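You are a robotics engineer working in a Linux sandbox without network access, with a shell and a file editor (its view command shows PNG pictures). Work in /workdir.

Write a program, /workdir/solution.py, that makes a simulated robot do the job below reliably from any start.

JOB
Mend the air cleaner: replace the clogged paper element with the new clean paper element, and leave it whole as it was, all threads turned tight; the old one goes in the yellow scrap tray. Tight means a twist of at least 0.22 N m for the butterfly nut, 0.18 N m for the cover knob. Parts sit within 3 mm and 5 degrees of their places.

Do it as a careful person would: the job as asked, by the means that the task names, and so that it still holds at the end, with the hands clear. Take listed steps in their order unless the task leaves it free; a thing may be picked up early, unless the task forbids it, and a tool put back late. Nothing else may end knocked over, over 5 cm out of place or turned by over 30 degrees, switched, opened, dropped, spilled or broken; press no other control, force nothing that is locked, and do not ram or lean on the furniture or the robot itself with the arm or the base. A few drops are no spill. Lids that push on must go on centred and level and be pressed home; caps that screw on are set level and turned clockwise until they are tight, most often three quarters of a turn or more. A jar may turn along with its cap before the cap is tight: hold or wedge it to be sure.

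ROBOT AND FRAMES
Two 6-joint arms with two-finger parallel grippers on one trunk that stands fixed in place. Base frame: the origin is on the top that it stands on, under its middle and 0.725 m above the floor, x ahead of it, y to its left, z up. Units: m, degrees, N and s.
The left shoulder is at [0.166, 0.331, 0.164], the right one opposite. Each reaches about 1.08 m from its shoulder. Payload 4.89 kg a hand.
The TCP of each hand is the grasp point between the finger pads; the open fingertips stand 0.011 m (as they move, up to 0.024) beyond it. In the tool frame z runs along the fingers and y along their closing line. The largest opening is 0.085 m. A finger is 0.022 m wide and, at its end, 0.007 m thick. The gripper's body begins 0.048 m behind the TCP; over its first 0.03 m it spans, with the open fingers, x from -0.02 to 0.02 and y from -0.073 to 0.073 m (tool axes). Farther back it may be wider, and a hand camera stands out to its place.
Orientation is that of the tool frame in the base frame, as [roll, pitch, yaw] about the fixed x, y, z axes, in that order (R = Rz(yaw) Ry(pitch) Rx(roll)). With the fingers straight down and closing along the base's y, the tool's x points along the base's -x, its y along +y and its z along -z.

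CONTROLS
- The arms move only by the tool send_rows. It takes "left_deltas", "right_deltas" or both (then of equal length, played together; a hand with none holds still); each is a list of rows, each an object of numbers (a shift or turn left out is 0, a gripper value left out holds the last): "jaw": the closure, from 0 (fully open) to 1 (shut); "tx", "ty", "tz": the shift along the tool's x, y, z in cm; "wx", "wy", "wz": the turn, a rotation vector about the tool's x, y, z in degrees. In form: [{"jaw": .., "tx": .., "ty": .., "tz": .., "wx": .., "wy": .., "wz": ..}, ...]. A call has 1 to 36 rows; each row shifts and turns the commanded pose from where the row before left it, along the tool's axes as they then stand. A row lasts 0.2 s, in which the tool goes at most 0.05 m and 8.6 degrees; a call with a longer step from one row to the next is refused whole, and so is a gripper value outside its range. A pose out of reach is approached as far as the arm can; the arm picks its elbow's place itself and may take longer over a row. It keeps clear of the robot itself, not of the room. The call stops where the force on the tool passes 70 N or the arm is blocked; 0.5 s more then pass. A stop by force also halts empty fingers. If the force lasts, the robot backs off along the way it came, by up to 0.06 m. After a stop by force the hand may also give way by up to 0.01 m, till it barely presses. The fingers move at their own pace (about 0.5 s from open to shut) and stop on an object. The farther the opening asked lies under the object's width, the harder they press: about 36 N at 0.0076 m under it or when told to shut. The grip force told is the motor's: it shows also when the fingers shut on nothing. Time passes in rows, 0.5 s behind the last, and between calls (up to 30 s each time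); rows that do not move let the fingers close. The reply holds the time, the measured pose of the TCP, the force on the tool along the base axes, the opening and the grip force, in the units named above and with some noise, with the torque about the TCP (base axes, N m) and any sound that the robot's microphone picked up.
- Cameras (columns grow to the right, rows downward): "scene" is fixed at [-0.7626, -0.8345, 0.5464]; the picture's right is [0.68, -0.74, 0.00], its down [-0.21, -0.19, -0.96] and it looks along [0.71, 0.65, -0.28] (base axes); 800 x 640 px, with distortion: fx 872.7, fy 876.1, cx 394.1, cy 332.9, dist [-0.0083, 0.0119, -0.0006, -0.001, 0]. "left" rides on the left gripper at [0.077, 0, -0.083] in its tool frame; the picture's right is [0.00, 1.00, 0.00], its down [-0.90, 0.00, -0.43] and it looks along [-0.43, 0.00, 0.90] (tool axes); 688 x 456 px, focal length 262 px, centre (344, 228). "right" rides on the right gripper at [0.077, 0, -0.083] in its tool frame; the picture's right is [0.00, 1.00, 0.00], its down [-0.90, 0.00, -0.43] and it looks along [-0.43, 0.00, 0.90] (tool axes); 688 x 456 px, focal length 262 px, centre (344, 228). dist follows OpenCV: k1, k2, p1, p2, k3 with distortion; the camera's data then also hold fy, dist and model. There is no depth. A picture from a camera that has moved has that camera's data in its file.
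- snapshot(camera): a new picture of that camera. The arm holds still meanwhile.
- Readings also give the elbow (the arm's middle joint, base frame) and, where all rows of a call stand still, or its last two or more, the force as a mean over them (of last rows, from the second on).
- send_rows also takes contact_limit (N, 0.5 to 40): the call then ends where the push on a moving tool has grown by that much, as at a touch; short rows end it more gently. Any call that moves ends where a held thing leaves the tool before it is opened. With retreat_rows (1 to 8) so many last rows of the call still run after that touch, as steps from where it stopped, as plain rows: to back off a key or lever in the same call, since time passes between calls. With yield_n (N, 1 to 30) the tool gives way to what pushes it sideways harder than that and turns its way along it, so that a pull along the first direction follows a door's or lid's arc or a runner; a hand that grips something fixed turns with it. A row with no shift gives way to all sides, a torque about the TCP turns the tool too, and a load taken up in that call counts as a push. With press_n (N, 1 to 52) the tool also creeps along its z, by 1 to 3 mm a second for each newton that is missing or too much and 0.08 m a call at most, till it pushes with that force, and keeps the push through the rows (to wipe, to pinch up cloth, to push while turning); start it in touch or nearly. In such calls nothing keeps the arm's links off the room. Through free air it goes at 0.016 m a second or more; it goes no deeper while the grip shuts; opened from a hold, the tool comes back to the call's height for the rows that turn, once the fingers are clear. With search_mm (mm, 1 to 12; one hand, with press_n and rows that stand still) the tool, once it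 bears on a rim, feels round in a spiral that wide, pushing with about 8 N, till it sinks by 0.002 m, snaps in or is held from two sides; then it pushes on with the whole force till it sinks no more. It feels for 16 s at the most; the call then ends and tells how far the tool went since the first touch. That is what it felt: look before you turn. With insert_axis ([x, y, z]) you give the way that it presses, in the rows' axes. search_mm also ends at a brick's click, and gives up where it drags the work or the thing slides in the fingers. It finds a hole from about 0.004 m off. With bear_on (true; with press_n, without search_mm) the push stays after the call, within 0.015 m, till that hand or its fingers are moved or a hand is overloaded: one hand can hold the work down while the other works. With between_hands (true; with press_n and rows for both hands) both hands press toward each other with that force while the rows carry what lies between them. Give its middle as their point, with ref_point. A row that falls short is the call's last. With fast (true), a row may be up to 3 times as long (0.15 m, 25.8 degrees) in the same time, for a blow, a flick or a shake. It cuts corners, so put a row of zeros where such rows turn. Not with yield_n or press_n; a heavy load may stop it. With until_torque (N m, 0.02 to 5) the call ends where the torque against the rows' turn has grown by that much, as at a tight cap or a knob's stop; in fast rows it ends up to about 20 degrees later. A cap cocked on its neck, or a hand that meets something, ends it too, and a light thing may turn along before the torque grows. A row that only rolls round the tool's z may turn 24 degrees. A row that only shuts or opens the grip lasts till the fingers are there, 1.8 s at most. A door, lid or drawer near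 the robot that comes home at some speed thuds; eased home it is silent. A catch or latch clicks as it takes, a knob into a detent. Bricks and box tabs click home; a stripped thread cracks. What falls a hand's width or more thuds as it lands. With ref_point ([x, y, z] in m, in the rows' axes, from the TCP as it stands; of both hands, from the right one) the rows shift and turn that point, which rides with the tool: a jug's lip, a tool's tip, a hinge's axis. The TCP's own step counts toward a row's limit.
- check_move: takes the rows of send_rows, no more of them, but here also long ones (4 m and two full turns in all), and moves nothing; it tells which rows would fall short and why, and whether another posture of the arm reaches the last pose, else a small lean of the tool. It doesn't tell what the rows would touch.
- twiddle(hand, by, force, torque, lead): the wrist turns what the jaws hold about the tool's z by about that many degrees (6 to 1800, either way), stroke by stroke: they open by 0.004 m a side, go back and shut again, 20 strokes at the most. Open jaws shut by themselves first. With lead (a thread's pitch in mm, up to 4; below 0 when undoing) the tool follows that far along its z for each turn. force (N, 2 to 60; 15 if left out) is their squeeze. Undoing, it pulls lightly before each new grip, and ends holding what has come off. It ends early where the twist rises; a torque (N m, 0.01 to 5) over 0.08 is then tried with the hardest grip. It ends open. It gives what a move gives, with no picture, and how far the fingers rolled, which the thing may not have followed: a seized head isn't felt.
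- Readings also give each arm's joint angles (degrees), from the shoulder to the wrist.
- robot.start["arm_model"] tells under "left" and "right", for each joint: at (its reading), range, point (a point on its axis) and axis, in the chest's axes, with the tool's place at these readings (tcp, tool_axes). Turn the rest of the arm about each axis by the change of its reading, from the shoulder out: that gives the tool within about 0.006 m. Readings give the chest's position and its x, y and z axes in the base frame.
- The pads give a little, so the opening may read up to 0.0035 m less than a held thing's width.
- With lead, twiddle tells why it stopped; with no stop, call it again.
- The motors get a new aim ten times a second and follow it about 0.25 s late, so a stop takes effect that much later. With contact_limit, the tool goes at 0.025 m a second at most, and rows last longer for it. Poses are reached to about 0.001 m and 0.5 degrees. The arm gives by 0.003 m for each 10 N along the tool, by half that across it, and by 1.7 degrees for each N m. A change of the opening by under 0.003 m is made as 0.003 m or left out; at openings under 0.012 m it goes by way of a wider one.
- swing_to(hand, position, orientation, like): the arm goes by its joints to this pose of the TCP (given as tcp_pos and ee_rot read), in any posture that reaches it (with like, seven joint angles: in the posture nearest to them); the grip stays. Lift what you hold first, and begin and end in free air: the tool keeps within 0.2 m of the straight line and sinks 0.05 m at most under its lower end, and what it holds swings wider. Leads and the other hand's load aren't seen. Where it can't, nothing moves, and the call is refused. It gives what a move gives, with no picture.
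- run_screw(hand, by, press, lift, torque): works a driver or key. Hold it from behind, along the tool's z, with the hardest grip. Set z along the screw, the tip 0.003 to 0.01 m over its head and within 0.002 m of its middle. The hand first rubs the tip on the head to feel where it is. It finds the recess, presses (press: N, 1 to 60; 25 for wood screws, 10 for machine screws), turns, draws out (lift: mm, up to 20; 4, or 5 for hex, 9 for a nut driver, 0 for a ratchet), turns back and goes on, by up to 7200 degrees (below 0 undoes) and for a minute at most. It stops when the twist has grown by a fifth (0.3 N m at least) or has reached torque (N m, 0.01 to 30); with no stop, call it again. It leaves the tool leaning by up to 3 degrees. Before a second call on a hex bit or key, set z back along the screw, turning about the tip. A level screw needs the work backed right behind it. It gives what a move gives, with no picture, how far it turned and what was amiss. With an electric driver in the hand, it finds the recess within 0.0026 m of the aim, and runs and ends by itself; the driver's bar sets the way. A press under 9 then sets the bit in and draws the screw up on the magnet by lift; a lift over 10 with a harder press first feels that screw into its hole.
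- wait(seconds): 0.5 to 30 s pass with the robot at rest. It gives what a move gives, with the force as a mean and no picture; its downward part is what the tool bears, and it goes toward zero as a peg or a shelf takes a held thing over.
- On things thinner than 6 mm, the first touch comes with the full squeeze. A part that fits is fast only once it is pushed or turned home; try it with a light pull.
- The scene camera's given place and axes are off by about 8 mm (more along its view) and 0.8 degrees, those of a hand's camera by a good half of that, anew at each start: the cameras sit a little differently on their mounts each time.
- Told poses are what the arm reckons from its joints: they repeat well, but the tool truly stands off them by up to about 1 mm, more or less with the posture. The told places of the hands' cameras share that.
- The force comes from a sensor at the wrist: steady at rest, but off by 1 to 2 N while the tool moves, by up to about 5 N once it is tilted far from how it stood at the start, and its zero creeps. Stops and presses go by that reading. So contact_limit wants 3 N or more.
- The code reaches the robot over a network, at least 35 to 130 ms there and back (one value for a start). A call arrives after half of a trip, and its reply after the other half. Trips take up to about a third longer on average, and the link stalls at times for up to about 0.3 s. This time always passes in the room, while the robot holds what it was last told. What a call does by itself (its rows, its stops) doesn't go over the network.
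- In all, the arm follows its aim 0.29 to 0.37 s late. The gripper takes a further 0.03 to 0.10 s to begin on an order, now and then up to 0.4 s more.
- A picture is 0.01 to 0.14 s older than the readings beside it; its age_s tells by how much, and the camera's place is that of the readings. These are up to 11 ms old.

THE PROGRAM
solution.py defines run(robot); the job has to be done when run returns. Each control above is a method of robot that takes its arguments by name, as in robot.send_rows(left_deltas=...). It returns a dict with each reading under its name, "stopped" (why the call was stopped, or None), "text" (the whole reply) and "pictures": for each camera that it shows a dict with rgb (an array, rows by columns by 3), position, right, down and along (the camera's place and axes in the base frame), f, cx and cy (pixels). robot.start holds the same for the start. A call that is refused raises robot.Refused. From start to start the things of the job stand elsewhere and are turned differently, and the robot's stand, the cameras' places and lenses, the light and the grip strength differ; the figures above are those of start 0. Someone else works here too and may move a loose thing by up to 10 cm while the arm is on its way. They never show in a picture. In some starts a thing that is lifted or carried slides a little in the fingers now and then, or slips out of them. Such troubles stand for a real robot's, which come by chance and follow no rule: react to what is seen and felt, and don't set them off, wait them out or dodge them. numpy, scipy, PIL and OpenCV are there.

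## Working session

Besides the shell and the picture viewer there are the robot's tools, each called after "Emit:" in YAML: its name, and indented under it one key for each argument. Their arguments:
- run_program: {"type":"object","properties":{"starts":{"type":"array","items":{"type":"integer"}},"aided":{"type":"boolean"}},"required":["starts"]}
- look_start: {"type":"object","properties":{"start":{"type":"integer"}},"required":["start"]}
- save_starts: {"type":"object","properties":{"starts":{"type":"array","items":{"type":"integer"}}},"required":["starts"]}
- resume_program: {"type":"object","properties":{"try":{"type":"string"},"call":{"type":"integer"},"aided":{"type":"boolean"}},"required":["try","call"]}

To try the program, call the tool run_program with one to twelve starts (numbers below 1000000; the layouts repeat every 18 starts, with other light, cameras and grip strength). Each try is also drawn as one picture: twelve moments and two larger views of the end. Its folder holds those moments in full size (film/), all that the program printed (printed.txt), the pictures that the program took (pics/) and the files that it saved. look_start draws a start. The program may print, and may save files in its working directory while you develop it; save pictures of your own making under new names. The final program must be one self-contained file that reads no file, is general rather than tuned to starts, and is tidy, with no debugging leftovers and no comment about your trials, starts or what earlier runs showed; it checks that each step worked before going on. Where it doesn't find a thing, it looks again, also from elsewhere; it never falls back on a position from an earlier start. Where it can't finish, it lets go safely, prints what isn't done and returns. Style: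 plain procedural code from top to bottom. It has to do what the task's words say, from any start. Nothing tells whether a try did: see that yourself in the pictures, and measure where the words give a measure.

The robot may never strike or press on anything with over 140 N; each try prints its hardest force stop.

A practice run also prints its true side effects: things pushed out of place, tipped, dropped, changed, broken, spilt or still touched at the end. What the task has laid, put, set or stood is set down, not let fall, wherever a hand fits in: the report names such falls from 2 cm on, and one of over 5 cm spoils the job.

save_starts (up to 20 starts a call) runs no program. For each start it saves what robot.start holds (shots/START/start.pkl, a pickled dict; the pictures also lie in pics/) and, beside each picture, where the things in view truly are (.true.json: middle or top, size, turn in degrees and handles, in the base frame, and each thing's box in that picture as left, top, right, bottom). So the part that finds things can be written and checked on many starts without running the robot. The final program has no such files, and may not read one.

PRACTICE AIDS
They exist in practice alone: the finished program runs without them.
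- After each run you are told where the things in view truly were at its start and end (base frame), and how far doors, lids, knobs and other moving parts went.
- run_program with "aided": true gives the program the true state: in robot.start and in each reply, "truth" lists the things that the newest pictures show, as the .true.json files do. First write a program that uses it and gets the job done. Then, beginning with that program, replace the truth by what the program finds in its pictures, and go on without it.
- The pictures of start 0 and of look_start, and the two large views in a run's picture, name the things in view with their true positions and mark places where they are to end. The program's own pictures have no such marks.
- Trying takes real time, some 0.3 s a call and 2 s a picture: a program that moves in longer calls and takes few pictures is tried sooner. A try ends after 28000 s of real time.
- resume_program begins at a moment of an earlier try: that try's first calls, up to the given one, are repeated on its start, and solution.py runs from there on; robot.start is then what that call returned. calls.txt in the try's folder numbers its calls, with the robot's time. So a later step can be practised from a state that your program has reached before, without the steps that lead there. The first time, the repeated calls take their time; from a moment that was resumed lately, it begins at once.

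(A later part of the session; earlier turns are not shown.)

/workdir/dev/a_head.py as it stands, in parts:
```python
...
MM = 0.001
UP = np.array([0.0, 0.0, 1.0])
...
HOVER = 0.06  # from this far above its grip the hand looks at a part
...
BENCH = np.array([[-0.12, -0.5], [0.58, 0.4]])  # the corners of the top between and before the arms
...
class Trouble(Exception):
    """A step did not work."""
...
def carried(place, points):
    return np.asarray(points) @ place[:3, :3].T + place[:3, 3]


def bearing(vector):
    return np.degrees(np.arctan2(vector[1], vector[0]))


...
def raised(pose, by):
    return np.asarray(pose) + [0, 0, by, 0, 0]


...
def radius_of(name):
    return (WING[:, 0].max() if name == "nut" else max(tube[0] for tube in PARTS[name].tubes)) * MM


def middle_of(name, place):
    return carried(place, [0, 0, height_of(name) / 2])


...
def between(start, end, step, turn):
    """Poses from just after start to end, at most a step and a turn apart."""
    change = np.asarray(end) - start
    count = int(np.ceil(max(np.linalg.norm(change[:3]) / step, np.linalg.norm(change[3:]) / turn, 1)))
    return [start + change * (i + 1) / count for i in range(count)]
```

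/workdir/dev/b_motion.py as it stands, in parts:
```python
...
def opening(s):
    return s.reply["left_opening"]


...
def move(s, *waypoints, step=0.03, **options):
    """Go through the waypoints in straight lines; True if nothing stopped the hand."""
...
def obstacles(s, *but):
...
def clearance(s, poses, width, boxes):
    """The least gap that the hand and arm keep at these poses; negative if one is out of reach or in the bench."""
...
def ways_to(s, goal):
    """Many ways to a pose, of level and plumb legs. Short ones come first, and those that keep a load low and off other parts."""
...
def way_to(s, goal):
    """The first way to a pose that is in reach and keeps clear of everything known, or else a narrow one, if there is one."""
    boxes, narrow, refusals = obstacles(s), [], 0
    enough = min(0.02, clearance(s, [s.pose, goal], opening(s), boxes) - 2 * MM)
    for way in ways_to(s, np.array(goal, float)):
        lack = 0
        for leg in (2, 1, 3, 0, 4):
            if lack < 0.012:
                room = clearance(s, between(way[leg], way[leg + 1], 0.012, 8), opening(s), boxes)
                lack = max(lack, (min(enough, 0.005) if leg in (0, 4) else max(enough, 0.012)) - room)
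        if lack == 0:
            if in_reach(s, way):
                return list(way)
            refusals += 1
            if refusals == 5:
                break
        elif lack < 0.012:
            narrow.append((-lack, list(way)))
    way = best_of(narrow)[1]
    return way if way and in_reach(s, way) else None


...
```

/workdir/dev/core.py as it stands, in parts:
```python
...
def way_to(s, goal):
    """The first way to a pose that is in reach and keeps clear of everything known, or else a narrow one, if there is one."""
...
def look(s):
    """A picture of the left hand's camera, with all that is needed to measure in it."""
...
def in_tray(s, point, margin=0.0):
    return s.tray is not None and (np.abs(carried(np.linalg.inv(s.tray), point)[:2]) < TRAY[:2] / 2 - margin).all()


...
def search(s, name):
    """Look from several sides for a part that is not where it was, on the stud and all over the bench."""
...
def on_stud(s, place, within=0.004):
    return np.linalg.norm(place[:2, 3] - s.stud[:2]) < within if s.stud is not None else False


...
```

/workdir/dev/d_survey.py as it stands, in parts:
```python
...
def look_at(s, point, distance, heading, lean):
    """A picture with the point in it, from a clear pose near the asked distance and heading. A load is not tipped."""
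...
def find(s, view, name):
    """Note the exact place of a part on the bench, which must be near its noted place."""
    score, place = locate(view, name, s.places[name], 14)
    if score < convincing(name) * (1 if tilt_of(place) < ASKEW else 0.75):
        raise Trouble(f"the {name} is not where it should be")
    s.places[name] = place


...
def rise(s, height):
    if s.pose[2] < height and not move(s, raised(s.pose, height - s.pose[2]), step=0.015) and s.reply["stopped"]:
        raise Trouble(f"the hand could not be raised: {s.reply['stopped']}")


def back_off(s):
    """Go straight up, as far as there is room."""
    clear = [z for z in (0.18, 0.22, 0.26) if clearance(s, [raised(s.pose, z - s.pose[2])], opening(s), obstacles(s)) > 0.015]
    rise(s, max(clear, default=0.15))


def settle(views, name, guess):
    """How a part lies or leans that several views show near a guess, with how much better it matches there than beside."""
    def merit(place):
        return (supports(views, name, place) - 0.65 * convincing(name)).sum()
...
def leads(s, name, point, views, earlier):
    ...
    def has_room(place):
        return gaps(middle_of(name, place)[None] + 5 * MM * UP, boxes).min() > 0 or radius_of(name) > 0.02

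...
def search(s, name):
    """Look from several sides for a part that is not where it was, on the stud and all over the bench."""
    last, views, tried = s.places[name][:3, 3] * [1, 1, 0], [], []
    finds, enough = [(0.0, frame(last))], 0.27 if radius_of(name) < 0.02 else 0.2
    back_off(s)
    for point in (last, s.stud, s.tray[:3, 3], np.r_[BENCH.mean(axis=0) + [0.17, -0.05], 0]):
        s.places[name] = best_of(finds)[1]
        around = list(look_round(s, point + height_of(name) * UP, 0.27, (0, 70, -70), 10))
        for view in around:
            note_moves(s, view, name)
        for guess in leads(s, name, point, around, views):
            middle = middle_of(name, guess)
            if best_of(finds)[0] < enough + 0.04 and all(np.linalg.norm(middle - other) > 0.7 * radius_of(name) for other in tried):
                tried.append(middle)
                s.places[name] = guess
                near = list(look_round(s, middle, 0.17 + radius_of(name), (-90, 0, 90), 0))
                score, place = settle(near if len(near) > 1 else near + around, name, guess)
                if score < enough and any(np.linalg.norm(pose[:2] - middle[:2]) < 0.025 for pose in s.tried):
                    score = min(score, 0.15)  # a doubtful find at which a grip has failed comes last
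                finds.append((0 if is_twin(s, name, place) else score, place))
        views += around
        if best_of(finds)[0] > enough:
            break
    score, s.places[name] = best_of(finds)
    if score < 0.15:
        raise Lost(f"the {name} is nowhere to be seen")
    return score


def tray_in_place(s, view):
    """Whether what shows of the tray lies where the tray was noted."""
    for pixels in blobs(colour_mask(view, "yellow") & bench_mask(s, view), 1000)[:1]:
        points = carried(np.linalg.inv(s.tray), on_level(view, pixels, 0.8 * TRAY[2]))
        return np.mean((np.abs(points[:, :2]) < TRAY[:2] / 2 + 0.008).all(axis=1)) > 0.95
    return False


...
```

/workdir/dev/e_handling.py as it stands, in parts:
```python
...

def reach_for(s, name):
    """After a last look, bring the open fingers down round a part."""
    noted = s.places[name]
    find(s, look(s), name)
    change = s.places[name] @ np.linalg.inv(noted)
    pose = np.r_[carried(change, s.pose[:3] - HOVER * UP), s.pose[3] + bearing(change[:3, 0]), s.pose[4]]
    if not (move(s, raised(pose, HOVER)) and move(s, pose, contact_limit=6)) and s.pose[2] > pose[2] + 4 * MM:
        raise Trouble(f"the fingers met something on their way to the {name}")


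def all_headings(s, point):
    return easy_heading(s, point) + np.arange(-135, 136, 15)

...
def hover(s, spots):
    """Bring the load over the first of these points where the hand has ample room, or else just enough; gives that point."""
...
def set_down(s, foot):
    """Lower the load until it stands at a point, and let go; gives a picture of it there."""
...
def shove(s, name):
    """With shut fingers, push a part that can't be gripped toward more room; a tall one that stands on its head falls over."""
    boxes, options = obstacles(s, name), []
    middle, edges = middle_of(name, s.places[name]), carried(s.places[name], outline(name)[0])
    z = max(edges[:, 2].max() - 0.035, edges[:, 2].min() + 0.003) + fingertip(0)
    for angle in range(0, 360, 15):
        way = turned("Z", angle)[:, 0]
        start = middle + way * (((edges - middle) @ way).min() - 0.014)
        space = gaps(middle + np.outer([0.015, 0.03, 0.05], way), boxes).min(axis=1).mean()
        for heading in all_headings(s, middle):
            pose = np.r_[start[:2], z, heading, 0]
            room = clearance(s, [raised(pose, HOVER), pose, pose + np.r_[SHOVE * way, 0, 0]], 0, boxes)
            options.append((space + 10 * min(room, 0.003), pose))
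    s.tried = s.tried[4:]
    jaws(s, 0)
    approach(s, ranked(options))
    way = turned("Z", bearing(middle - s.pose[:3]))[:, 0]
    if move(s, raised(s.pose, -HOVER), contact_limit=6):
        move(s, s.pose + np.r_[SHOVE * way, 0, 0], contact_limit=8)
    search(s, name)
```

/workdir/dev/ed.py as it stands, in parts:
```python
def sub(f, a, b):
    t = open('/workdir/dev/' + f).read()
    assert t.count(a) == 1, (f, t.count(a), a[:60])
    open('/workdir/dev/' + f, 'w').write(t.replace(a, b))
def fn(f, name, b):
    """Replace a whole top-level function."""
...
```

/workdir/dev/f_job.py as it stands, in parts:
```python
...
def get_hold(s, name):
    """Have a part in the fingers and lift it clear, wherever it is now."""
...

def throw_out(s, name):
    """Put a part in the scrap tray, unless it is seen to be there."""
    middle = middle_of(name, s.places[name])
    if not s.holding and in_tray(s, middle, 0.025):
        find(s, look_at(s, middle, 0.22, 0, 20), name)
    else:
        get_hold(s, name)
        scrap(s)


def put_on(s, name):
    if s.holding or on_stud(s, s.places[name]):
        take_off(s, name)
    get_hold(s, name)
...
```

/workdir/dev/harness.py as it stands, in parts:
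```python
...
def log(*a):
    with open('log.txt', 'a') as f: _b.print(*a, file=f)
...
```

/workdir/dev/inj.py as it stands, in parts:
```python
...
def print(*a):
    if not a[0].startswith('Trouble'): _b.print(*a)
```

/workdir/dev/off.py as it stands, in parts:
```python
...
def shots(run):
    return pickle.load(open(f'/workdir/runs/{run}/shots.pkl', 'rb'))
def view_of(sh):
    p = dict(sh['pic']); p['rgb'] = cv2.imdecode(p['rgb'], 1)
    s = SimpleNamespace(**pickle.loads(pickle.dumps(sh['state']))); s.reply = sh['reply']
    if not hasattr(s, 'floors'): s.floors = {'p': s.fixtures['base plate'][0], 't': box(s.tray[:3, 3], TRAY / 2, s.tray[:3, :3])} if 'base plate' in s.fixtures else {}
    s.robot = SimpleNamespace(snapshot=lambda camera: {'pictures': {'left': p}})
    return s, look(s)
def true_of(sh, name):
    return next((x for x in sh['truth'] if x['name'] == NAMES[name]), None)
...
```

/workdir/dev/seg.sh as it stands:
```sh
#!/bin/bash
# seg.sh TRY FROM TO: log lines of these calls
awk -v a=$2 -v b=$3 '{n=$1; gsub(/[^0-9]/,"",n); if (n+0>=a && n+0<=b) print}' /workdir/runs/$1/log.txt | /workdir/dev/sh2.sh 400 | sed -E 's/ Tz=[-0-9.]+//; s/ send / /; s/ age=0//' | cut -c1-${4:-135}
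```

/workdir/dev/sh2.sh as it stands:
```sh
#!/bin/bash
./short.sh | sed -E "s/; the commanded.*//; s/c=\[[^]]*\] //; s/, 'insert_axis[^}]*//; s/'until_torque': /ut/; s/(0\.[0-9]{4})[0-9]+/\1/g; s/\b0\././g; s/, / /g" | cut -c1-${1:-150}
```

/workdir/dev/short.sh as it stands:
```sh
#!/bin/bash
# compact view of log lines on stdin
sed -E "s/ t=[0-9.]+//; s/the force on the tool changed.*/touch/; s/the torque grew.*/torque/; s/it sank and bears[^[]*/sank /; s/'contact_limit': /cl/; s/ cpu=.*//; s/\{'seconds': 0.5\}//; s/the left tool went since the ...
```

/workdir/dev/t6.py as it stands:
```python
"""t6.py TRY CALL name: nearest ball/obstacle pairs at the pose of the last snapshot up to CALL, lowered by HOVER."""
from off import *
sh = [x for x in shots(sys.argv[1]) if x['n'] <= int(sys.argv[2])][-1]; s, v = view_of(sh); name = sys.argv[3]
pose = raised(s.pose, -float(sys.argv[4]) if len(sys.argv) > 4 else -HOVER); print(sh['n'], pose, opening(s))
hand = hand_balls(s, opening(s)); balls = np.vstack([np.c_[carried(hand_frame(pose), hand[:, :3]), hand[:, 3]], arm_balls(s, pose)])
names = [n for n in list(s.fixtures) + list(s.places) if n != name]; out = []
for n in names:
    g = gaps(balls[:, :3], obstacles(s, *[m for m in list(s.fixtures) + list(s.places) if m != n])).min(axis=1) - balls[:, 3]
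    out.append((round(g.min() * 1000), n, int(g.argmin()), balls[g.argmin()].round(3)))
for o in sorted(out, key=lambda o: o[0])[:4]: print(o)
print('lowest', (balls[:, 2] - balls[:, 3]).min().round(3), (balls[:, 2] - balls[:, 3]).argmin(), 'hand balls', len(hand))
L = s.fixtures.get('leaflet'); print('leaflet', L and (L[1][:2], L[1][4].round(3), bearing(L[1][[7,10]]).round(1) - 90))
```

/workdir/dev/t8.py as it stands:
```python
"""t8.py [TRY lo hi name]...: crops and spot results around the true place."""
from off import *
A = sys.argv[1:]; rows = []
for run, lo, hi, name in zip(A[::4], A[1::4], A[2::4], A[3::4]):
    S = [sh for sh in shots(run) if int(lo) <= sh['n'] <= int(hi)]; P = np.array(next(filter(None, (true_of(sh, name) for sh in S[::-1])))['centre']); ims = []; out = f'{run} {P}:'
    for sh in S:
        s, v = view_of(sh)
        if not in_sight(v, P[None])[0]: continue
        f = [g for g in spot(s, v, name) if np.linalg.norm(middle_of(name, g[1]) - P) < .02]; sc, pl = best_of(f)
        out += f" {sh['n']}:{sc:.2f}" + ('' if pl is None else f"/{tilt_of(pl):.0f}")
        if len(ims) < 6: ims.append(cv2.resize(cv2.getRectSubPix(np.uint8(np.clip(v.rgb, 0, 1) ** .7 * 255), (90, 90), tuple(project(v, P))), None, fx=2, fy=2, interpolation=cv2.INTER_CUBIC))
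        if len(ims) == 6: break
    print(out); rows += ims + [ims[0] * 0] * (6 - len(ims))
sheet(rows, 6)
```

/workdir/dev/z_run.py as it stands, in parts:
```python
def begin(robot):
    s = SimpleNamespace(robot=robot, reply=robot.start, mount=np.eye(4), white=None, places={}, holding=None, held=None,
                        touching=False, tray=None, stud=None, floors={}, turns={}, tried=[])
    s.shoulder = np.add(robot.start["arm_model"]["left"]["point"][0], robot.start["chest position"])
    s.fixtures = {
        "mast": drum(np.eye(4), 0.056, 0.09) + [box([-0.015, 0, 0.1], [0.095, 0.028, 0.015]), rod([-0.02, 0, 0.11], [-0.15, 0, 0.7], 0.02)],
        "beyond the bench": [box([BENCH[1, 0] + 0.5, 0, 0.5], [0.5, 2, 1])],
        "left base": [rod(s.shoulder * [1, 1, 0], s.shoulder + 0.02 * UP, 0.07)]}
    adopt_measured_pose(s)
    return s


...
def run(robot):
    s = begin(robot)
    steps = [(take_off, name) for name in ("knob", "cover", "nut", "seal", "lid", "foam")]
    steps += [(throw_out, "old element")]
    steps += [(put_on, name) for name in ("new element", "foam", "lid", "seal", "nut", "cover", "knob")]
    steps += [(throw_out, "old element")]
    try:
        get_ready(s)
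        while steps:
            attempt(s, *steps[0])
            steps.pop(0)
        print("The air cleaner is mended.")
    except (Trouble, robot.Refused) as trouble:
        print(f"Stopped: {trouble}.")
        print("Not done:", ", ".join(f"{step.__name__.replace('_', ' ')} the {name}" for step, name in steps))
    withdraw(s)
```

Emit:
run_program:
  starts: [0,1,4,6,7,10,14,16]
  aided: true

```text
start 0: the program ran to its end; ended at 3278 s after 1757 calls; force stops 0; side effects: air clogged was dropped, not set down; picture: runs/032_start0/film.png
truly, at the start (base frame, m): clean paper element middle [0.191, 0.065, 0.026], turned 109.0 degrees; cleaner cover middle [0.02, 0.12, 0.081], turned -90.0 degrees; cover knob middle [0.02, 0.12, 0.146], turned -90.0 degrees; air scrap top [0.181, -0.168, 0.004], turned 24.0 degrees
truly, at the end (base frame, m): clean paper element middle [0.199, 0.077, 0.026], turned 27.0 degrees; foam sleeve middle [0.179, -0.019, 0.023], turned 107.0 degrees; cleaner cover middle [0.36, -0.12, 0.055], turned -62.0 degrees; butterfly nut middle [0.455, -0.209, 0.009], turned 73.0 degrees; cover knob middle [0.139, 0.234, 0.01], turned 49.0 degrees; clogged paper element middle [0.18, -0.168, 0.03], turned -82.0 degrees; air scrap top [0.181, -0.168, 0.004], turned 24.0 degrees; air cleaner leaflet middle [0.371, 0.224, 0.133], turned -91.0 degrees; yellow scrap tray middle [0.181, -0.168, 0.015], turned 24.0 degrees
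The air cleaner is mended.

start 1: the program ran to its end; ended at 2597 s after 1453 calls; force stops 0; side effects: air clogged was dropped, not set down; picture: runs/032_start1/film.png
truly, at the start (base frame, m): clean paper element middle [0.185, 0.173, 0.026], turned 133.0 degrees; cleaner cover middle [0.02, 0.12, 0.081], turned -90.0 degrees; cover knob middle [0.02, 0.12, 0.146], turned -90.0 degrees; yellow scrap tray middle [0.17, -0.27, 0.015], turned -90.0 degrees; air cleaner leaflet middle [0.399, 0.197, 0.133], turned -100.0 degrees
truly, at the end (base frame, m): cleaner cover middle [0.019, 0.12, 0.081], turned -97.0 degrees; cover knob middle [0.02, 0.12, 0.146], turned -87.0 degrees; clogged paper element middle [0.184, -0.31, 0.036], turned 149.0 degrees; air scrap top [0.17, -0.27, 0.004], turned -90.0 degrees; air cleaner leaflet middle [0.404, 0.196, 0.133], turned -100.0 degrees
The air cleaner is mended.

start 4: the program ran to its end; ended at 4079 s after 2384 calls; force stops 0; side effects: none; picture: runs/032_start4/film.png
truly, at the start (base frame, m): clean paper element middle [0.139, 0.001, 0.026], turned 58.0 degrees; cleaner cover middle [0.02, 0.12, 0.081], turned -90.0 degrees; cover knob middle [0.02, 0.12, 0.146], turned -90.0 degrees; air cleaner leaflet middle [0.38, 0.252, 0.133], turned -101.0 degrees
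truly, at the end (base frame, m): clean paper element middle [0.182, -0.023, 0.026], turned -23.0 degrees; foam sleeve middle [0.281, -0.04, 0.023], turned 102.0 degrees; element lid middle [0.199, 0.179, 0.007], turned 74.0 degrees; cleaner cover middle [0.419, -0.12, 0.055], turned -60.0 degrees; butterfly nut middle [0.097, 0.274, 0.008], turned 106.0 degrees; cover knob middle [0.14, -0.008, 0.017], turned 143.0 degrees; clogged paper element middle [0.196, -0.178, 0.03], turned -96.0 degrees; air scrap top [0.196, -0.179, 0.004], turned -146.0 degrees; air cleaner leaflet middle [0.381, 0.252, 0.133], turned -101.0 degrees; yellow scrap tray middle [0.196, -0.179, 0.015], turned -146.0 degrees
The air cleaner is mended.

start 6: the program ran to its end; ended at 2516 s after 2473 calls; force stops 0; side effects: none; picture: runs/032_start6/film.png
truly, at the start (base frame, m): clean paper element middle [0.136, -0.1, 0.026], turned 109.0 degrees; cleaner cover middle [0.07, 0.12, 0.081], turned -90.0 degrees; cover knob middle [0.07, 0.12, 0.146], turned -90.0 degrees; air scrap top [0.22, -0.27, 0.004], turned -90.0 degrees; air cleaner leaflet middle [0.442, 0.204, 0.133], turned -97.0 degrees
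truly, at the end (base frame, m): clean paper element middle [0.07, 0.12, 0.052], turned 126.0 degrees; foam sleeve middle [0.069, 0.12, 0.053], turned -105.0 degrees; element lid middle [0.07, 0.12, 0.085], turned 43.0 degrees; rubber seal middle [0.07, 0.12, 0.096], turned -20.0 degrees; cleaner cover middle [0.2, -0.081, 0.055], turned -87.0 degrees; butterfly nut middle [0.188, 0.097, 0.008], turned 89.0 degrees; cover knob middle [0.161, 0.174, 0.015], turned 132.0 degrees; clogged paper element middle [0.221, -0.271, 0.03], turned -63.0 degrees; air cleaner leaflet middle [0.442, 0.204, 0.133], turned -97.0 degrees
The air cleaner is mended.

start 7: the program ran to its end; ended at 4433 s after 2269 calls; force stops 7, the hardest at 88 N; side effects: air clogged was dropped, not set down; picture: runs/032_start7/film.png
truly, at the start (base frame, m): clean paper element middle [0.102, -0.09, 0.026], turned 180.0 degrees; cleaner cover middle [0.02, 0.12, 0.081], turned -90.0 degrees; cover knob middle [0.02, 0.12, 0.146], turned -90.0 degrees; air scrap top [0.17, -0.27, 0.004], turned -90.0 degrees; air cleaner leaflet middle [0.238, 0.238, 0.133], turned -93.0 degrees
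truly, at the end (base frame, m): clean paper element middle [0.1, -0.118, 0.026], turned -175.0 degrees; foam sleeve middle [0.46, -0.162, 0.023], turned 65.0 degrees; element lid middle [0.46, 0.041, 0.007], turned 138.0 degrees; rubber seal middle [0.268, -0.096, 0.011], turned -39.0 degrees; cleaner cover middle [0.092, 0.048, 0.061], turned -87.0 degrees; cover knob middle [0.175, -0.062, 0.01], turned 7.0 degrees; clogged paper element middle [0.156, -0.027, 0.032], turned 137.0 degrees; air scrap top [0.17, -0.27, 0.004], turned -90.0 degrees; air cleaner leaflet middle [0.241, 0.239, 0.133], turned -92.0 degrees
The air cleaner is mended.

start 10: the program ran to its end; ended at 2942 s after 1534 calls; force stops 0; side effects: none; picture: runs/032_start10/film.png
truly, at the start (base frame, m): clean paper element middle [0.142, -0.022, 0.026], turned 52.0 degrees; cleaner cover middle [0.07, 0.12, 0.081], turned -90.0 degrees; cover knob middle [0.07, 0.12, 0.146], turned -90.0 degrees; air scrap top [0.22, -0.27, 0.004], turned -90.0 degrees; air cleaner leaflet middle [0.45, 0.226, 0.133], turned -82.0 degrees
truly, at the end (base frame, m): 
The air cleaner is mended.

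start 14: the program ran to its end; ended at 2942 s after 1553 calls; force stops 0; side effects: none; picture: runs/032_start14/film.png
truly, at the start (base frame, m): clean paper element middle [0.222, -0.125, 0.026], turned -71.0 degrees; cleaner cover middle [0.02, 0.12, 0.081], turned -90.0 degrees; cover knob middle [0.02, 0.12, 0.146], turned -90.0 degrees; air scrap top [0.17, -0.27, 0.004], turned -90.0 degrees; air cleaner leaflet middle [0.244, 0.225, 0.133], turned -92.0 degrees
truly, at the end (base frame, m): clean paper element middle [0.168, -0.271, 0.03], turned 179.0 degrees; foam sleeve middle [0.438, 0.121, 0.023], turned -73.0 degrees; element lid middle [0.299, -0.22, 0.007], turned 137.0 degrees; rubber seal middle [0.086, 0.033, 0.005], turned 69.0 degrees; cleaner cover middle [0.418, -0.1, 0.055], turned -166.0 degrees; butterfly nut middle [0.061, 0.012, 0.009], turned -137.0 degrees; cover knob middle [0.1, -0.119, 0.01], turned 32.0 degrees; clogged paper element middle [0.219, -0.15, 0.026], turned -15.0 degrees; air scrap top [0.17, -0.27, 0.004], turned -90.0 degrees; air cleaner leaflet middle [0.244, 0.229, 0.133], turned -92.0 degrees
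The air cleaner is mended.

start 16: the program ran to its end; ended at 2957 s after 1558 calls; force stops 0; side effects: none; picture: runs/032_start16/film.png
truly, at the start (base frame, m): clean paper element middle [0.128, 0.15, 0.026], turned -6.0 degrees; cleaner cover middle [0.02, 0.12, 0.081], turned -90.0 degrees; cover knob middle [0.02, 0.12, 0.146], turned -90.0 degrees; air scrap top [0.17, -0.27, 0.004], turned -90.0 degrees
truly, at the end (base frame, m): 
The air cleaner is mended.
```

```bash
cd /workdir/dev; ./ev2.sh 032
```

```text
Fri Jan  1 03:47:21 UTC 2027
032_start0
   FAILED knob | inj@131 z.17 S37:t180/180 notthere@169 S32:t89/90 notthere@193 S33:t88/90 notthere@248 S37:t88/90 S48:t32/0 (res) S39:t1/0 (res) !! rescue : TimeoutError()@368
   FAILED nut | inj@500 z.08 S28:t113/115 notthere@601 S26:t80/90 notthere@954
   FAILED seal | inj@1383 z.19 S43:t2/0 S59:t5/0 (sho) S59:t5/0 (sho) S59:t5/0 (sho) S60:t5/0 (sho) S59:t5/0 (sho) S59:t5/0 (sho) S60:t6/0 (sho) S59:t5/0 S60:t5/0 (sho) S60:t5/0 (sho) S59:t5/0 (sho) S59:t5/0 (sho) S60:t5/0 (sho) !! shove : TimeoutError()@1702
   recovered 8 
032_start1
   recovered 13 
032_start10
   FAILED seal | inj@478 z.15 S50:t4/180 notthere@502 S49:t4/180 notthere@525 S49:t4/180 notthere@549 S51:t6/180,e4 slip@581 S47:t3/171 notthere@604 S44:t2/171 notthere@627
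   FAILED nut | S33:t0/0 inj@1015 z.19 S19:t93/0,e160 !! shove : TimeoutError()@1348
   recovered 10 
032_start14
   FAILED nut | inj@438 z.15 S32:t1/0 notthere@463 S33:t1/0 met@489 S31:t1/0 notthere@513 S35:t1/0 met@539 S33:t1/0 S33:t2/0 (sho) notthere@586 S33:t1/0 met@612
   FAILED seal | inj@1174 z.19 nowhere to be seen@1212 nowhere to be seen@1249
   recovered 11 
032_start16
   FAILED cover | inj@218 z.29 S53:t180/180 S51:t180/180 (sho) S49:t178/180 (sho) S63:t178/180 (sho) there no clear way for hand@310 S63:t178/180 there no clear way for hand@330 S62:t178/180 there no clear way for hand@350 S63:t178/180 there no clear way for hand@370 S63:t178/180 there no clear way for hand@390 S62:t178/180 there no clear way for
   FAILED nut | inj@1066 z.19 S21:t70/0,e507 !! shove : TimeoutError()@1502
   recovered 11 
032_start4
   FAILED nut | inj@374 z.16 S49:t5/0 met@406 S49:t11/0 slip@444 S22:t97/90,e13 there no clear way for hand@780
   FAILED seal | inj@1408 z.19 S37:t2/0 S34:t4/0 (sho) S37:t4/0 (sho) S34:t2/0 (sho) S31:t3/0 (sho) S33:t3/0 (sho) S31:t4/0 (sho) S32:t2/0 (sho) S31:t2/0 S32:t2/0 (sho) S33:t2/0 (sho) S33:t2/0 (sho) S32:t2/0 (sho) !! shove : TimeoutError()@1740
   FAILED knob | inj@1867 z.20 S33:t58/122 notthere@1919 S29:t9/122,e6 notthere@2023 S26:t34/122,e188 slip@2377
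   recovered 9 
032_start6
   FAILED nut | notthere@850 S18:t86/90,e355 met@1194
   FAILED knob | inj@1256 z.17 S43:t180/180 nowhere to be seen@1872
   FAILED old element | there no clear way for hand@1910 nowhere to be seen@2466
   recovered 11 
032_start7
   FAILED knob | inj@131 z.13 S43:t4/0 S49:t4/0 (res) S49:t34/0 (res) S48:t41/35 (res) S56:t32/0 (res) S52:t32/0 (res) S54:t32/0 (res) !! rescue : TimeoutError()@391
   FAILED seal | inj@573 z.19 S25:t96/90 STOP@.650 hand was stopped on its way: stopped in @650 S24:t96/90 STOP@.726 hand was stopped on its way: stopped in @726 S28:t84/90,e6 STOP@.802 hand was stopped on its way: stopped in @802 S29:t84/90,e5 STOP@.869 hand was stopped on its way: stopped in @869 S26:t93/90 STOP@.945 hand was stopped on its wa
   FAILED old element | inj@1134 z.22 nowhere to be seen@1198 S16:t178/97,e183 notthere@1298 S15:t179/97,e183 notthere@1371 S15:t179/97,e183 slip@1460
   FAILED nut | inj@1620 z.31 S34:t2/6 met@1646 S34:t3/6 met@1672 S34:t4/6 met@1699 S35:t4/6 met@1725 S31:t5/6 S22:t1/0 (sho) notthere@2090
   FAILED cover | inj@2103 z.30 nowhere to be seen@2185 nowhere to be seen@2267
   recovered 6 
```

```bash
cd /workdir/dev
python3 t8.py 032_start0 501 601 nut 032_start0 1384 1500 seal 032_start10 479 502 seal 032_start14 439 489 nut 032_start4 1409 1500 seal 032_start7 1621 1646 nut 032_start4 375 406 nut 2>&1 | cut -c1-60; python3 - <<'EOF'
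import cv2
im=cv2.imread('/tmp/m.png'); im=im[:, :720]; cv2.imwrite('/tmp/m.png', cv2.resize(im, None, fx=.8, fy=.8))
import sys; sys.path.insert(0,'/workdir/dev')
from off import *
for run, n, name in (('032_start10',1016,'nut'),('032_start14',1175,'seal'),('032_start16',1067,'nut'),('032_start16',300,'cover'),('032_start6',851,'nut'),('032_start6',1300,'knob'),('032_start7',574,'seal'),('032_start7',1135,'old element'),('032_start7',2104,'cover'),('032_start4',1868,'knob')):
    T=[(sh['n'],true_of(sh,name)) for sh in shots(run) if sh['n']>=n and true_of(sh,name)]
    print(run,name,len(T),[(a,t['centre'],t['tilt']) for a,t in T[:1]])
EOF
```

```text
032_start0 [0.18  0.166 0.008]: 501:0.00 505:0.00 508:0.00 5
032_start0 [0.05  0.114 0.031]: 1384:0.78/0 1388:0.84/0 1391
032_start10 [0.116 0.121 0.038]: 479:0.00 483:0.00 486:0.00 
032_start14 [0.076 0.021 0.009]: 443:0.42/90 446:0.00 449:0.
032_start4 [0.037 0.044 0.005]: 1409:0.65/0 1413:0.60/0 1416
032_start7 [0.085 0.133 0.009]: 1621:0.00 1624:0.00 1627:0.0
032_start4 [0.085 0.247 0.009]: 375:0.50/0 379:0.65/0 382:0.
032_start10 nut 3 [(1023, [0.093, 0.14, 0.035], 0)]
032_start14 seal 41 [(1185, [0.089, 0.035, 0.005], 0)]
032_start16 nut 0 []
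032_start16 cover 0 []
032_start6 nut 87 [(854, [0.188, 0.097, 0.008], 90)]
032_start6 knob 0 []
032_start7 seal 322 [(584, [0.269, -0.096, 0.011], 90)]
032_start7 old element 264 [(1135, [0.106, 0.087, 0.032], 97)]
032_start7 cover 55 [(2104, [0.092, 0.048, 0.061], 70)]
032_start4 knob 168 [(1868, [0.14, -0.008, 0.017], 122)]
```

View /tmp/m.png

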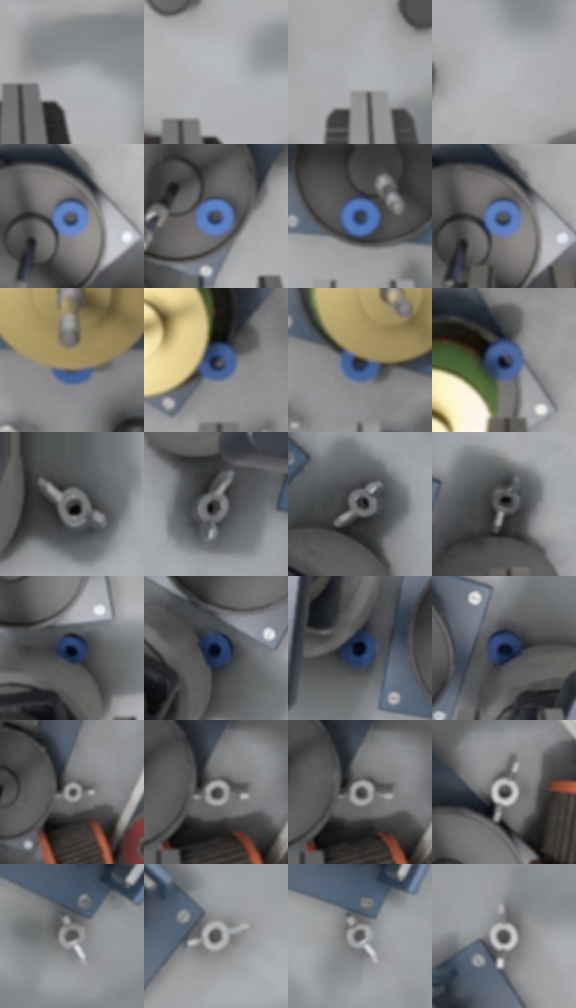

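```bash
cd /workdir/dev; python3 - <<'EOF'
import glob, re
for f in sorted(glob.glob('/workdir/runs/0*/log.txt')):
    L = open(f).read().split('\n')
    if any('INJECTED' in l for l in L): continue
    step = ''; last = ''
    for i, l in enumerate(L):
        if '>>' in l: step = l.split('>> ')[1]
        if l.startswith('    .'): last = l
        if 'no longer in' in l and '!!' in l:
            nxt = next((x for x in L[i:i+90] if '] search' in x), '')
            print(f.split('/')[3], step, re.search(r'p=(\[[^]]*\])', last)[1], 'STOP' if 'left the tool' in last else '', '->', (re.search(r'c=\[[^]]*\] tilt=\S+', nxt) or [''])[0])
EOF
./seg.sh 032_start7 645 650 190; ./seg.sh 032_start7 205 228 120 | grep -v ' \.[0-9]* p='; ./seg.sh 032_start0 189 193 120
```

```text
014_start13 put_on foam [0.1452, -0.0902, 0.0592]  -> 
014_start3 take_off nut [0.02, 0.12, 0.1916]  -> 
014_start4 take_off nut [0.267, -0.2835, 0.0629]  -> 
014_start5 take_off nut [0.0994, -0.1341, 0.0619]  -> 
015_start0 take_off foam [0.3341, -0.1454, 0.0822]  -> 
018_start13 take_off lid [0.0198, 0.1706, 0.1727] STOP -> c=[0.0197 0.17   0.0846] tilt=0.0
018_start13 put_on seal [0.0636, 0.1682, 0.1905] STOP -> 
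018_start2 take_off cover [0.4207, -0.18, 0.2018] STOP -> c=[ 0.3565 -0.2147  0.055 ] tilt=0.0
019_start2 take_off foam [0.0696, 0.1204, 0.215]  -> c=[0.0694 0.1207 0.0537] tilt=0.5
020_start4 put_on lid [0.28, -0.0602, 0.1438] STOP -> c=[ 0.2689 -0.0557  0.006 ] tilt=0.5
024_start24 take_off seal [0.0704, 0.1199, 0.1473] STOP -> c=[0.0694 0.1194 0.1122] tilt=2.9
024_start24 take_off seal [0.137, 0.0309, 0.1983] STOP -> c=[0.1308 0.0515 0.0046] tilt=1.9
024_start27 put_on seal [0.221, 0.0986, 0.053]  -> c=[0.2845 0.1705 0.0056] tilt=2.4
024_start34 put_on lid [0.1003, -0.1194, 0.1854] STOP -> c=[ 0.0968 -0.1169  0.0059] tilt=0.6
024_start34 put_on nut [0.1204, 0.101, 0.1011] STOP -> c=[0.085  0.0712 0.0082] tilt=89.9
031_start37 put_on seal [0.2006, 0.1004, 0.0532]  -> c=[0.2468 0.0299 0.0049] tilt=1.3
031_start40 put_on cover [0.0969, 0.0716, 0.2926] STOP -> c=[ 0.1323 -0.1011  0.0436] tilt=89.1
031_start40 put_on knob [0.1409, 0.12, 0.0558] STOP -> c=[0.1398 0.12   0.0091] tilt=0.9
 .646 p=[.4004 -.0983 .1775] y=65.9 F=[.4 .4 .3] o=.0 g=21.7 
[647] search seal -> .2579 tilt=95.7 yaw=138 err=[-.6 -1. .6] true tilt=90 yaw=-39.0 age=4
[647] >> take_off seal
 .648 jaw .0000 p=[.4004 -.0983 .1775] y=65.9 F=[.1 .4 .4] o=.0 g=21.7 
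 .650 p=[.2809 -.1195 .1184] y=110.8 F=[-.4 .3 5.2] o=.0 g=16.7 STOP the force on the tool passed its limit at 77 N (the readings 
[650] !! shove seal: Trouble('the hand was stopped on its way: stopped in row 13 (left hand): the force on the tool passed its limit at 77 N (the readings are from after the stop)
[206] find knob -> tilt=.0 yaw=-0 err=[ .6 -.3 -.5] true tilt=0 yaw=-107.0
[225] search knob -> .4963 tilt=34.0 yaw=51 err=[ .2 -.1 2.4] true tilt=0 yaw=-107.0
[225] rescue knob -> tilt=34.0 yaw=51 err=[ .2 -.1 2.4] true tilt=0 yaw=-107.0
 .189 jaw .0320 p=[.3364 -.0616 .1381] y=-134.7 F=[.5 .8 .5] o=.0325 g=.0 
 .191 p=[.3449 -.0613 .0863] y=95.8 F=[-1.5 -.3 -1.6] o=.0325 g=.1 
 .192 jaw .0450 p=[.3449 -.0613 .0864] y=95.8 F=[-1.8 -.2 -1.2] o=.0456 g=.0 
[193] !! find knob: Trouble('the knob is not where it should be')
```

```bash
cd /workdir/dev; ./seg.sh 032_start6 1277 1296 260 | cut -c1-260; python3 t6.py 032_start7 650 seal | tail -5 | cut -c1-300; ./seg.sh 032_start16 240 246 110;  ./seg.sh 032_start16 266 270 110
```

```text
 .1277 jaw .0320 p=[.2052 .1476 .0974] y=-127.0 F=[-.5 -1.6 .0] o=.032 g=.1 
 .1279 p=[.209 .1476 .0877] y=38.4 F=[1.1 -1.5 .3] o=.032 g=.1 
 .1280 jaw .0450 p=[.209 .1476 .0877] y=37.9 F=[.4 -2.3 .5] o=.0449 g=.1 
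[1281] find knob -> tilt=179.7 yaw=0 err=[.1 .3 .2] true tilt=180 yaw=-74.0
 .1282 p=[.2099 .1482 .0876] y=38.4 F=[.0 -2.0 .5] o=.0449 g=.1 
 .1283 {cl6} p=[.2091 .1481 .0275] y=38.4 F=[.3 -1.8 -.7] o=.0449 g=.1 
 .1284 jaw .0000 p=[.2091 .1481 .0276] y=38.4 F=[.2 -2.0 .0] o=.0308 g=39.5 
 .1285 {cl20} p=[.2089 .1483 .0548] y=38.4 F=[.8 -1.9 .0] o=.0308 g=38.6 
[1286] check_hold knob -> .685 tilt=179.7 yaw=0 err=[-.1 .5 .4] true tilt=180 yaw=-73.0 held=[-.6 -.1 10.1]
 .1288 p=[.1736 .1922 .0468] y=-136.1 F=[2.2 -3.3 1.4] o=.0308 g=38.6 
[1289] check_hold knob -> .6591 tilt=79.7 yaw=121 err=[.5 .6 .6] true tilt=80 yaw=137.0 held=[-.6 -.1 10.1]
 .1290 p=[.1736 .1922 .0468] y=-136.2 F=[2.3 -3.3 1.3] o=.0308 g=38.9 
 .1291 {cl5} p=[.1731 .1928 .0201] y=-136.3 F=[1.9 -2.8 2.4] o=.0308 g=38.8 STOP touch
 .1292 jaw .0558 p=[.1731 .1928 .0201] y=-136.3 F=[2.2 -2.6 .6] o=.0557 g=.1 
 .1293 p=[.1728 .1927 .0801] y=-136.3 F=[2.2 -3.1 -.4] o=.0557 g=.1 
[1294] find knob -> tilt=.0 yaw=120 err=[ 1.2 .5 -5.5] true tilt=90 yaw=132.0
 .1295 p=[.1729 .1927 .08] y=-136.3 F=[2.2 -3.1 -.3] o=.0557 g=.1 ["left hand out of reach approached as far as the arm can: row 1 (row 1: the arm would meet the robot's body; short by .015 m and .0 degrees)"]
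(70, 'leaflet', 15, array([ 0.346, -0.036,  0.363,  0.06 ]))
(101, 'beyond the bench', 17, array([0.419, 0.031, 0.363, 0.06 ]))
(114, 'left base', 31, array([0.02 , 0.259, 0.356, 0.055]))
lowest 0.09 6 hand balls 14
leaflet (array([0.2369, 0.2328]), np.float64(0.211), np.float64(-92.5))
 .240 p=[.2168 .1121 .1585] y=27.3 F=[.2 .1 -.6] o=.0 g=25.3 
 .241 {cl6} p=[.2166 .1119 .0983] y=27.3 F=[-.3 -.1 -1.0] o=.0 g=26.1 
 .242 {cl8} p=[.2013 .1694 .0979] y=27.3 F=[.4 -.2 -1.5] o=.0 g=25.5 
 .243 p=[.2014 .1701 .2595] y=27.3 F=[.6 .4 -1.6] o=.0 g=25.7 
 .245 p=[.2004 .1694 .2779] y=147.0 F=[.0 .3 -.7] o=.0 g=25.7 
 .266 {cl8} p=[.186 .221 .0981] y=21.8 F=[-.3 -.3 -1.0] o=.0 g=25.9 
 .267 p=[.1852 .2209 .2597] y=21.8 F=[.5 .7 -1.1] o=.0 g=25.6 
 .269 p=[.183 .2206 .278] y=156.7 F=[-.7 -.4 -1.2] o=.0 g=25.5 
```

```bash
cd /workdir/dev; python3 t6.py 032_start7 650 seal | head -3 | cut -c1-200; python3 t6.py 032_start14 489 nut | head -3 | cut -c1-200; ./seg.sh 032_start14 489 489 120 | head -1;  ./seg.sh 032_start14 539 539 120 | head -1;  ./seg.sh 032_start14 612 612 120 | head -1; python3 - <<'EOF'
from ed import *
fn('e_handling.py', 'reach_for', '''
def reach_for(s, name):
    """After a last look, bring the open fingers down round a part. A small one that doesn't show is felt for."""
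    noted = s.places[name]
    with suppress(Trouble if is_small(name) else ()):
        find(s, look(s), name)
    change = s.places[name] @ np.linalg.inv(noted)
    pose = np.r_[carried(change, s.pose[:3] - HOVER * UP), s.pose[3] + bearing(change[:3, 0]), s.pose[4]]
    arrived = move(s, raised(pose, HOVER)) and move(s, pose, contact_limit=6)
    if not arrived and s.pose[2] > pose[2] + (4 if len(s.tried) < 3 else 9) * MM:
        raise Trouble(f"the fingers met something on their way to the {name}")
''')
sub('a_head.py', '''def middle_of(''', '''def is_small(name):
    return radius_of(name) < 0.02


def middle_of(''')
sub('d_survey.py', "> 0 or radius_of(name) > 0.02", "> 0 or not is_small(name)")
sub('d_survey.py', "0.27 if radius_of(name) < 0.02 else 0.2", "0.27 if is_small(name) else 0.2")
sub('e_handling.py', '''    s.tried = s.tried[4:]
''', '')
sub('e_handling.py', '''contact_limit=8)
    search(s, name)
''', '''contact_limit=8)
    search(s, name)
    if np.linalg.norm(middle_of(name, s.places[name]) - middle) > 0.01:
        s.tried = []
''')
fn('d_survey.py', 'back_off', '''
def back_off(s):
    """Go straight up, as far as there is room, and set the hand upright if it can be."""
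    clear = [z for z in (0.18, 0.22, 0.26) if clearance(s, [raised(s.pose, z - s.pose[2])], opening(s), obstacles(s)) > 0.015]
    rise(s, max(clear, default=0.15))
    upright = s.pose * [1, 1, 1, 1, 0]
    if abs(s.pose[4]) > 20 and clearance(s, between(s.pose, upright, 1, 5), opening(s), obstacles(s)) > 0.01:
        move(s, upright)
''')
sub('b_motion.py', '''    for way in ways_to(s, np.array(goal, float)):
''', '''    ways = ways_to(s, np.array(goal, float))
    while ways:
        way = ways.pop(0)
''')
sub('b_motion.py', '''            if refusals == 5:
                break
''', '''            del ways[:3 ** refusals - 3]  # the next ones are much like it
''')
sub('d_survey.py', '''    for point in (last, s.stud, s.tray[:3, 3], np.r_[BENCH.mean(axis=0) + [0.17, -0.05], 0]):
''', '''    far = np.r_[BENCH.mean(axis=0) + [0.17, -0.05], 0]
    for point, lean in ((last, 10), (s.stud, 10), (s.tray[:3, 3], 10), (far, 10), (s.stud / 2, -10), (last, 50)):
''')
sub('d_survey.py', '''0.27, (0, 70, -70), 10))''', '''0.27, (0, 70, -70), lean))''')
fn('f_job.py', 'throw_out', '''
def throw_out(s, name):
    """Stand a part in the scrap tray, unless that has been done and it is seen to be there."""
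    middle = middle_of(name, s.places[name])
    if s.scrapped and in_tray(s, middle, 0.025):
        return find(s, look_at(s, middle, 0.22, 0, 20), name)
    s.scrapped = False
    get_hold(s, name)
    hover(s, [s.tray[:3, 3]])
    if not (tray_in_place(s, look(s)) and tray_in_place(s, set_down(s, s.tray[:3, 3]))):
        raise Trouble("the scrap tray is not where it was")
    s.scrapped = True
''')
fn('e_handling.py', 'scrap', '')
sub('z_run.py', 'tried=[])', 'tried=[], scrapped=False)')
EOF
./build.sh; python3 eps.py > /dev/null; python3 t10.py
```

```text
647 [ 0.4007 -0.0984  0.1173 65.6409 10.    ] 0.0
(28, 'cover', 6, array([ 0.399, -0.095,  0.102,  0.012]))
(70, 'leaflet', 15, array([ 0.346, -0.036,  0.363,  0.06 ]))
487 [  0.0803   0.024    0.0284  52.0699 -25.    ] 0.046
(-6, 'mast', 6, array([0.056, 0.036, 0.016, 0.012]))
(-3, 'foam', 8, array([0.054, 0.074, 0.078, 0.024]))
 .489 {cl6} p=[.081 .024 .0638] y=51.3 F=[-.6 .3 -.6] o=.046 g=.0 ["left hand out of reach approached as far as the arm 
 .539 {cl6} p=[.0796 .0235 .0641] y=52.2 F=[.0 .2 -1.0] o=.046 g=.0 ["left hand out of reach approached as far as the ar
 .612 {cl6} p=[.0799 .0235 .0647] y=51.8 F=[-.6 .5 -1.0] o=.046 g=.1 ["left hand out of reach approached as far as the a
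Counter({('nut', False): 215, ('knob', False): 83, ('knob', True): 51, ('lid', True): 38, ('seal', True): 33, ('cover', True): 29, ('nut', True): 28, ('seal', False): 27, ('foam', True): 23, ('old element', False): 16, ('old element', True): 16, ('new element', True): 12, ('lid', False): 10, ('cover', False): 6, ('new element', False): 6, ('foam', False): 4})
```

```bash
cd /workdir/dev; grep -E '^    \.(650|726|802|869|945) ' ../runs/032_start7/log.txt | ./sh2.sh 330 | cut -c1-100; grep -E '^    \.650 ' ../runs/032_start7/log.txt | cut -c170-400; cat > /tmp/a.py <<'EOF'
import sys; sys.path.insert(0,'/workdir/dev')
from off import *
S=shots('032_start7'); sh=[x for x in S if x['n']>650][0]; s,v=view_of(sh)
print(s.tried, {n: p[:3, 3].round(3).tolist() for n, p in s.places.items() if not on_stud(s, p)})
print([(t['name'][:14], t.get('centre'), t.get('tilt')) for t in sh['truth'] if 'centre' in t and abs(t['centre'][1]-.12)>.005])
sh=[x for x in S if x['n']<650][-1]; s,v=view_of(sh); s.places['seal']=view_of([x for x in S if x['n']>650][0])[0].places['seal']
s.robot.check_move=lambda **k:{'text':'every row is in reach'}
print(np.array(way_to(s, raised(view_of([x for x in S if x['n']>650][0])[0].tried[-1], HOVER))))
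EOF
python3 /tmp/a.py
```

```text
 .650 send p=[.2809 -.1195 .1184] y=110.8 F=[-.4 .3 5.2] Tz=-.01 o=.0 g=16.7 STOP the force on the t
 .726 send p=[.2813 -.1198 .1185] y=35.9 F=[.1 .0 2.2] Tz=-.02 o=.0 g=17.3 STOP the force on the too
 .802 send p=[.2879 -.1171 .1184] y=-144.2 F=[.0 .6 2.2] Tz=-.03 o=.0 g=19.9 STOP the force on the t
 .869 send p=[.2882 -.118 .1183] y=-144.2 F=[-.7 1.6 6.3] Tz=-.04 o=.0 g=17.5 STOP the force on the 
 .945 send p=[.2819 -.1194 .1185] y=80.8 F=[.4 1.8 5.6] Tz=-.03 o=.0 g=16.7 STOP the force on the to

[array([  0.2812,  -0.1193,   0.027 , 110.8662,   0.    ])] {'cover': [0.321, -0.12, 0.0], 'new element': [0.102, -0.091, 0.0], 'knob': [0.173, -0.057, -0.0], 'nut': [0.461, 0.12, -0.0], 'seal': [0.265, -0.1, 0.0]}
[('clean paper el', [0.102, -0.09, 0.026], 0), ('rubber seal', [0.269, -0.096, 0.011], 90), ('cleaner cover', [0.321, -0.119, 0.055], 0), ('cover knob', [0.171, -0.057, 0.01], 0), ('yellow scrap t', [0.17, -0.27, 0.015], 0), ('air cleaner le', [0.238, 0.238, 0.133], 0)]
[[  0.4007  -0.0984   0.1773  65.6409  10.    ]
 [  0.4007  -0.0984   0.1773  65.6409  10.    ]
 [  0.341   -0.1088   0.1773  88.2536   5.    ]
 [  0.341   -0.1088   0.1773  88.2536   5.    ]
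 [  0.2812  -0.1193   0.1773 110.8662   0.    ]
 [  0.2812  -0.1193   0.087  110.8662   0.    ]]
```

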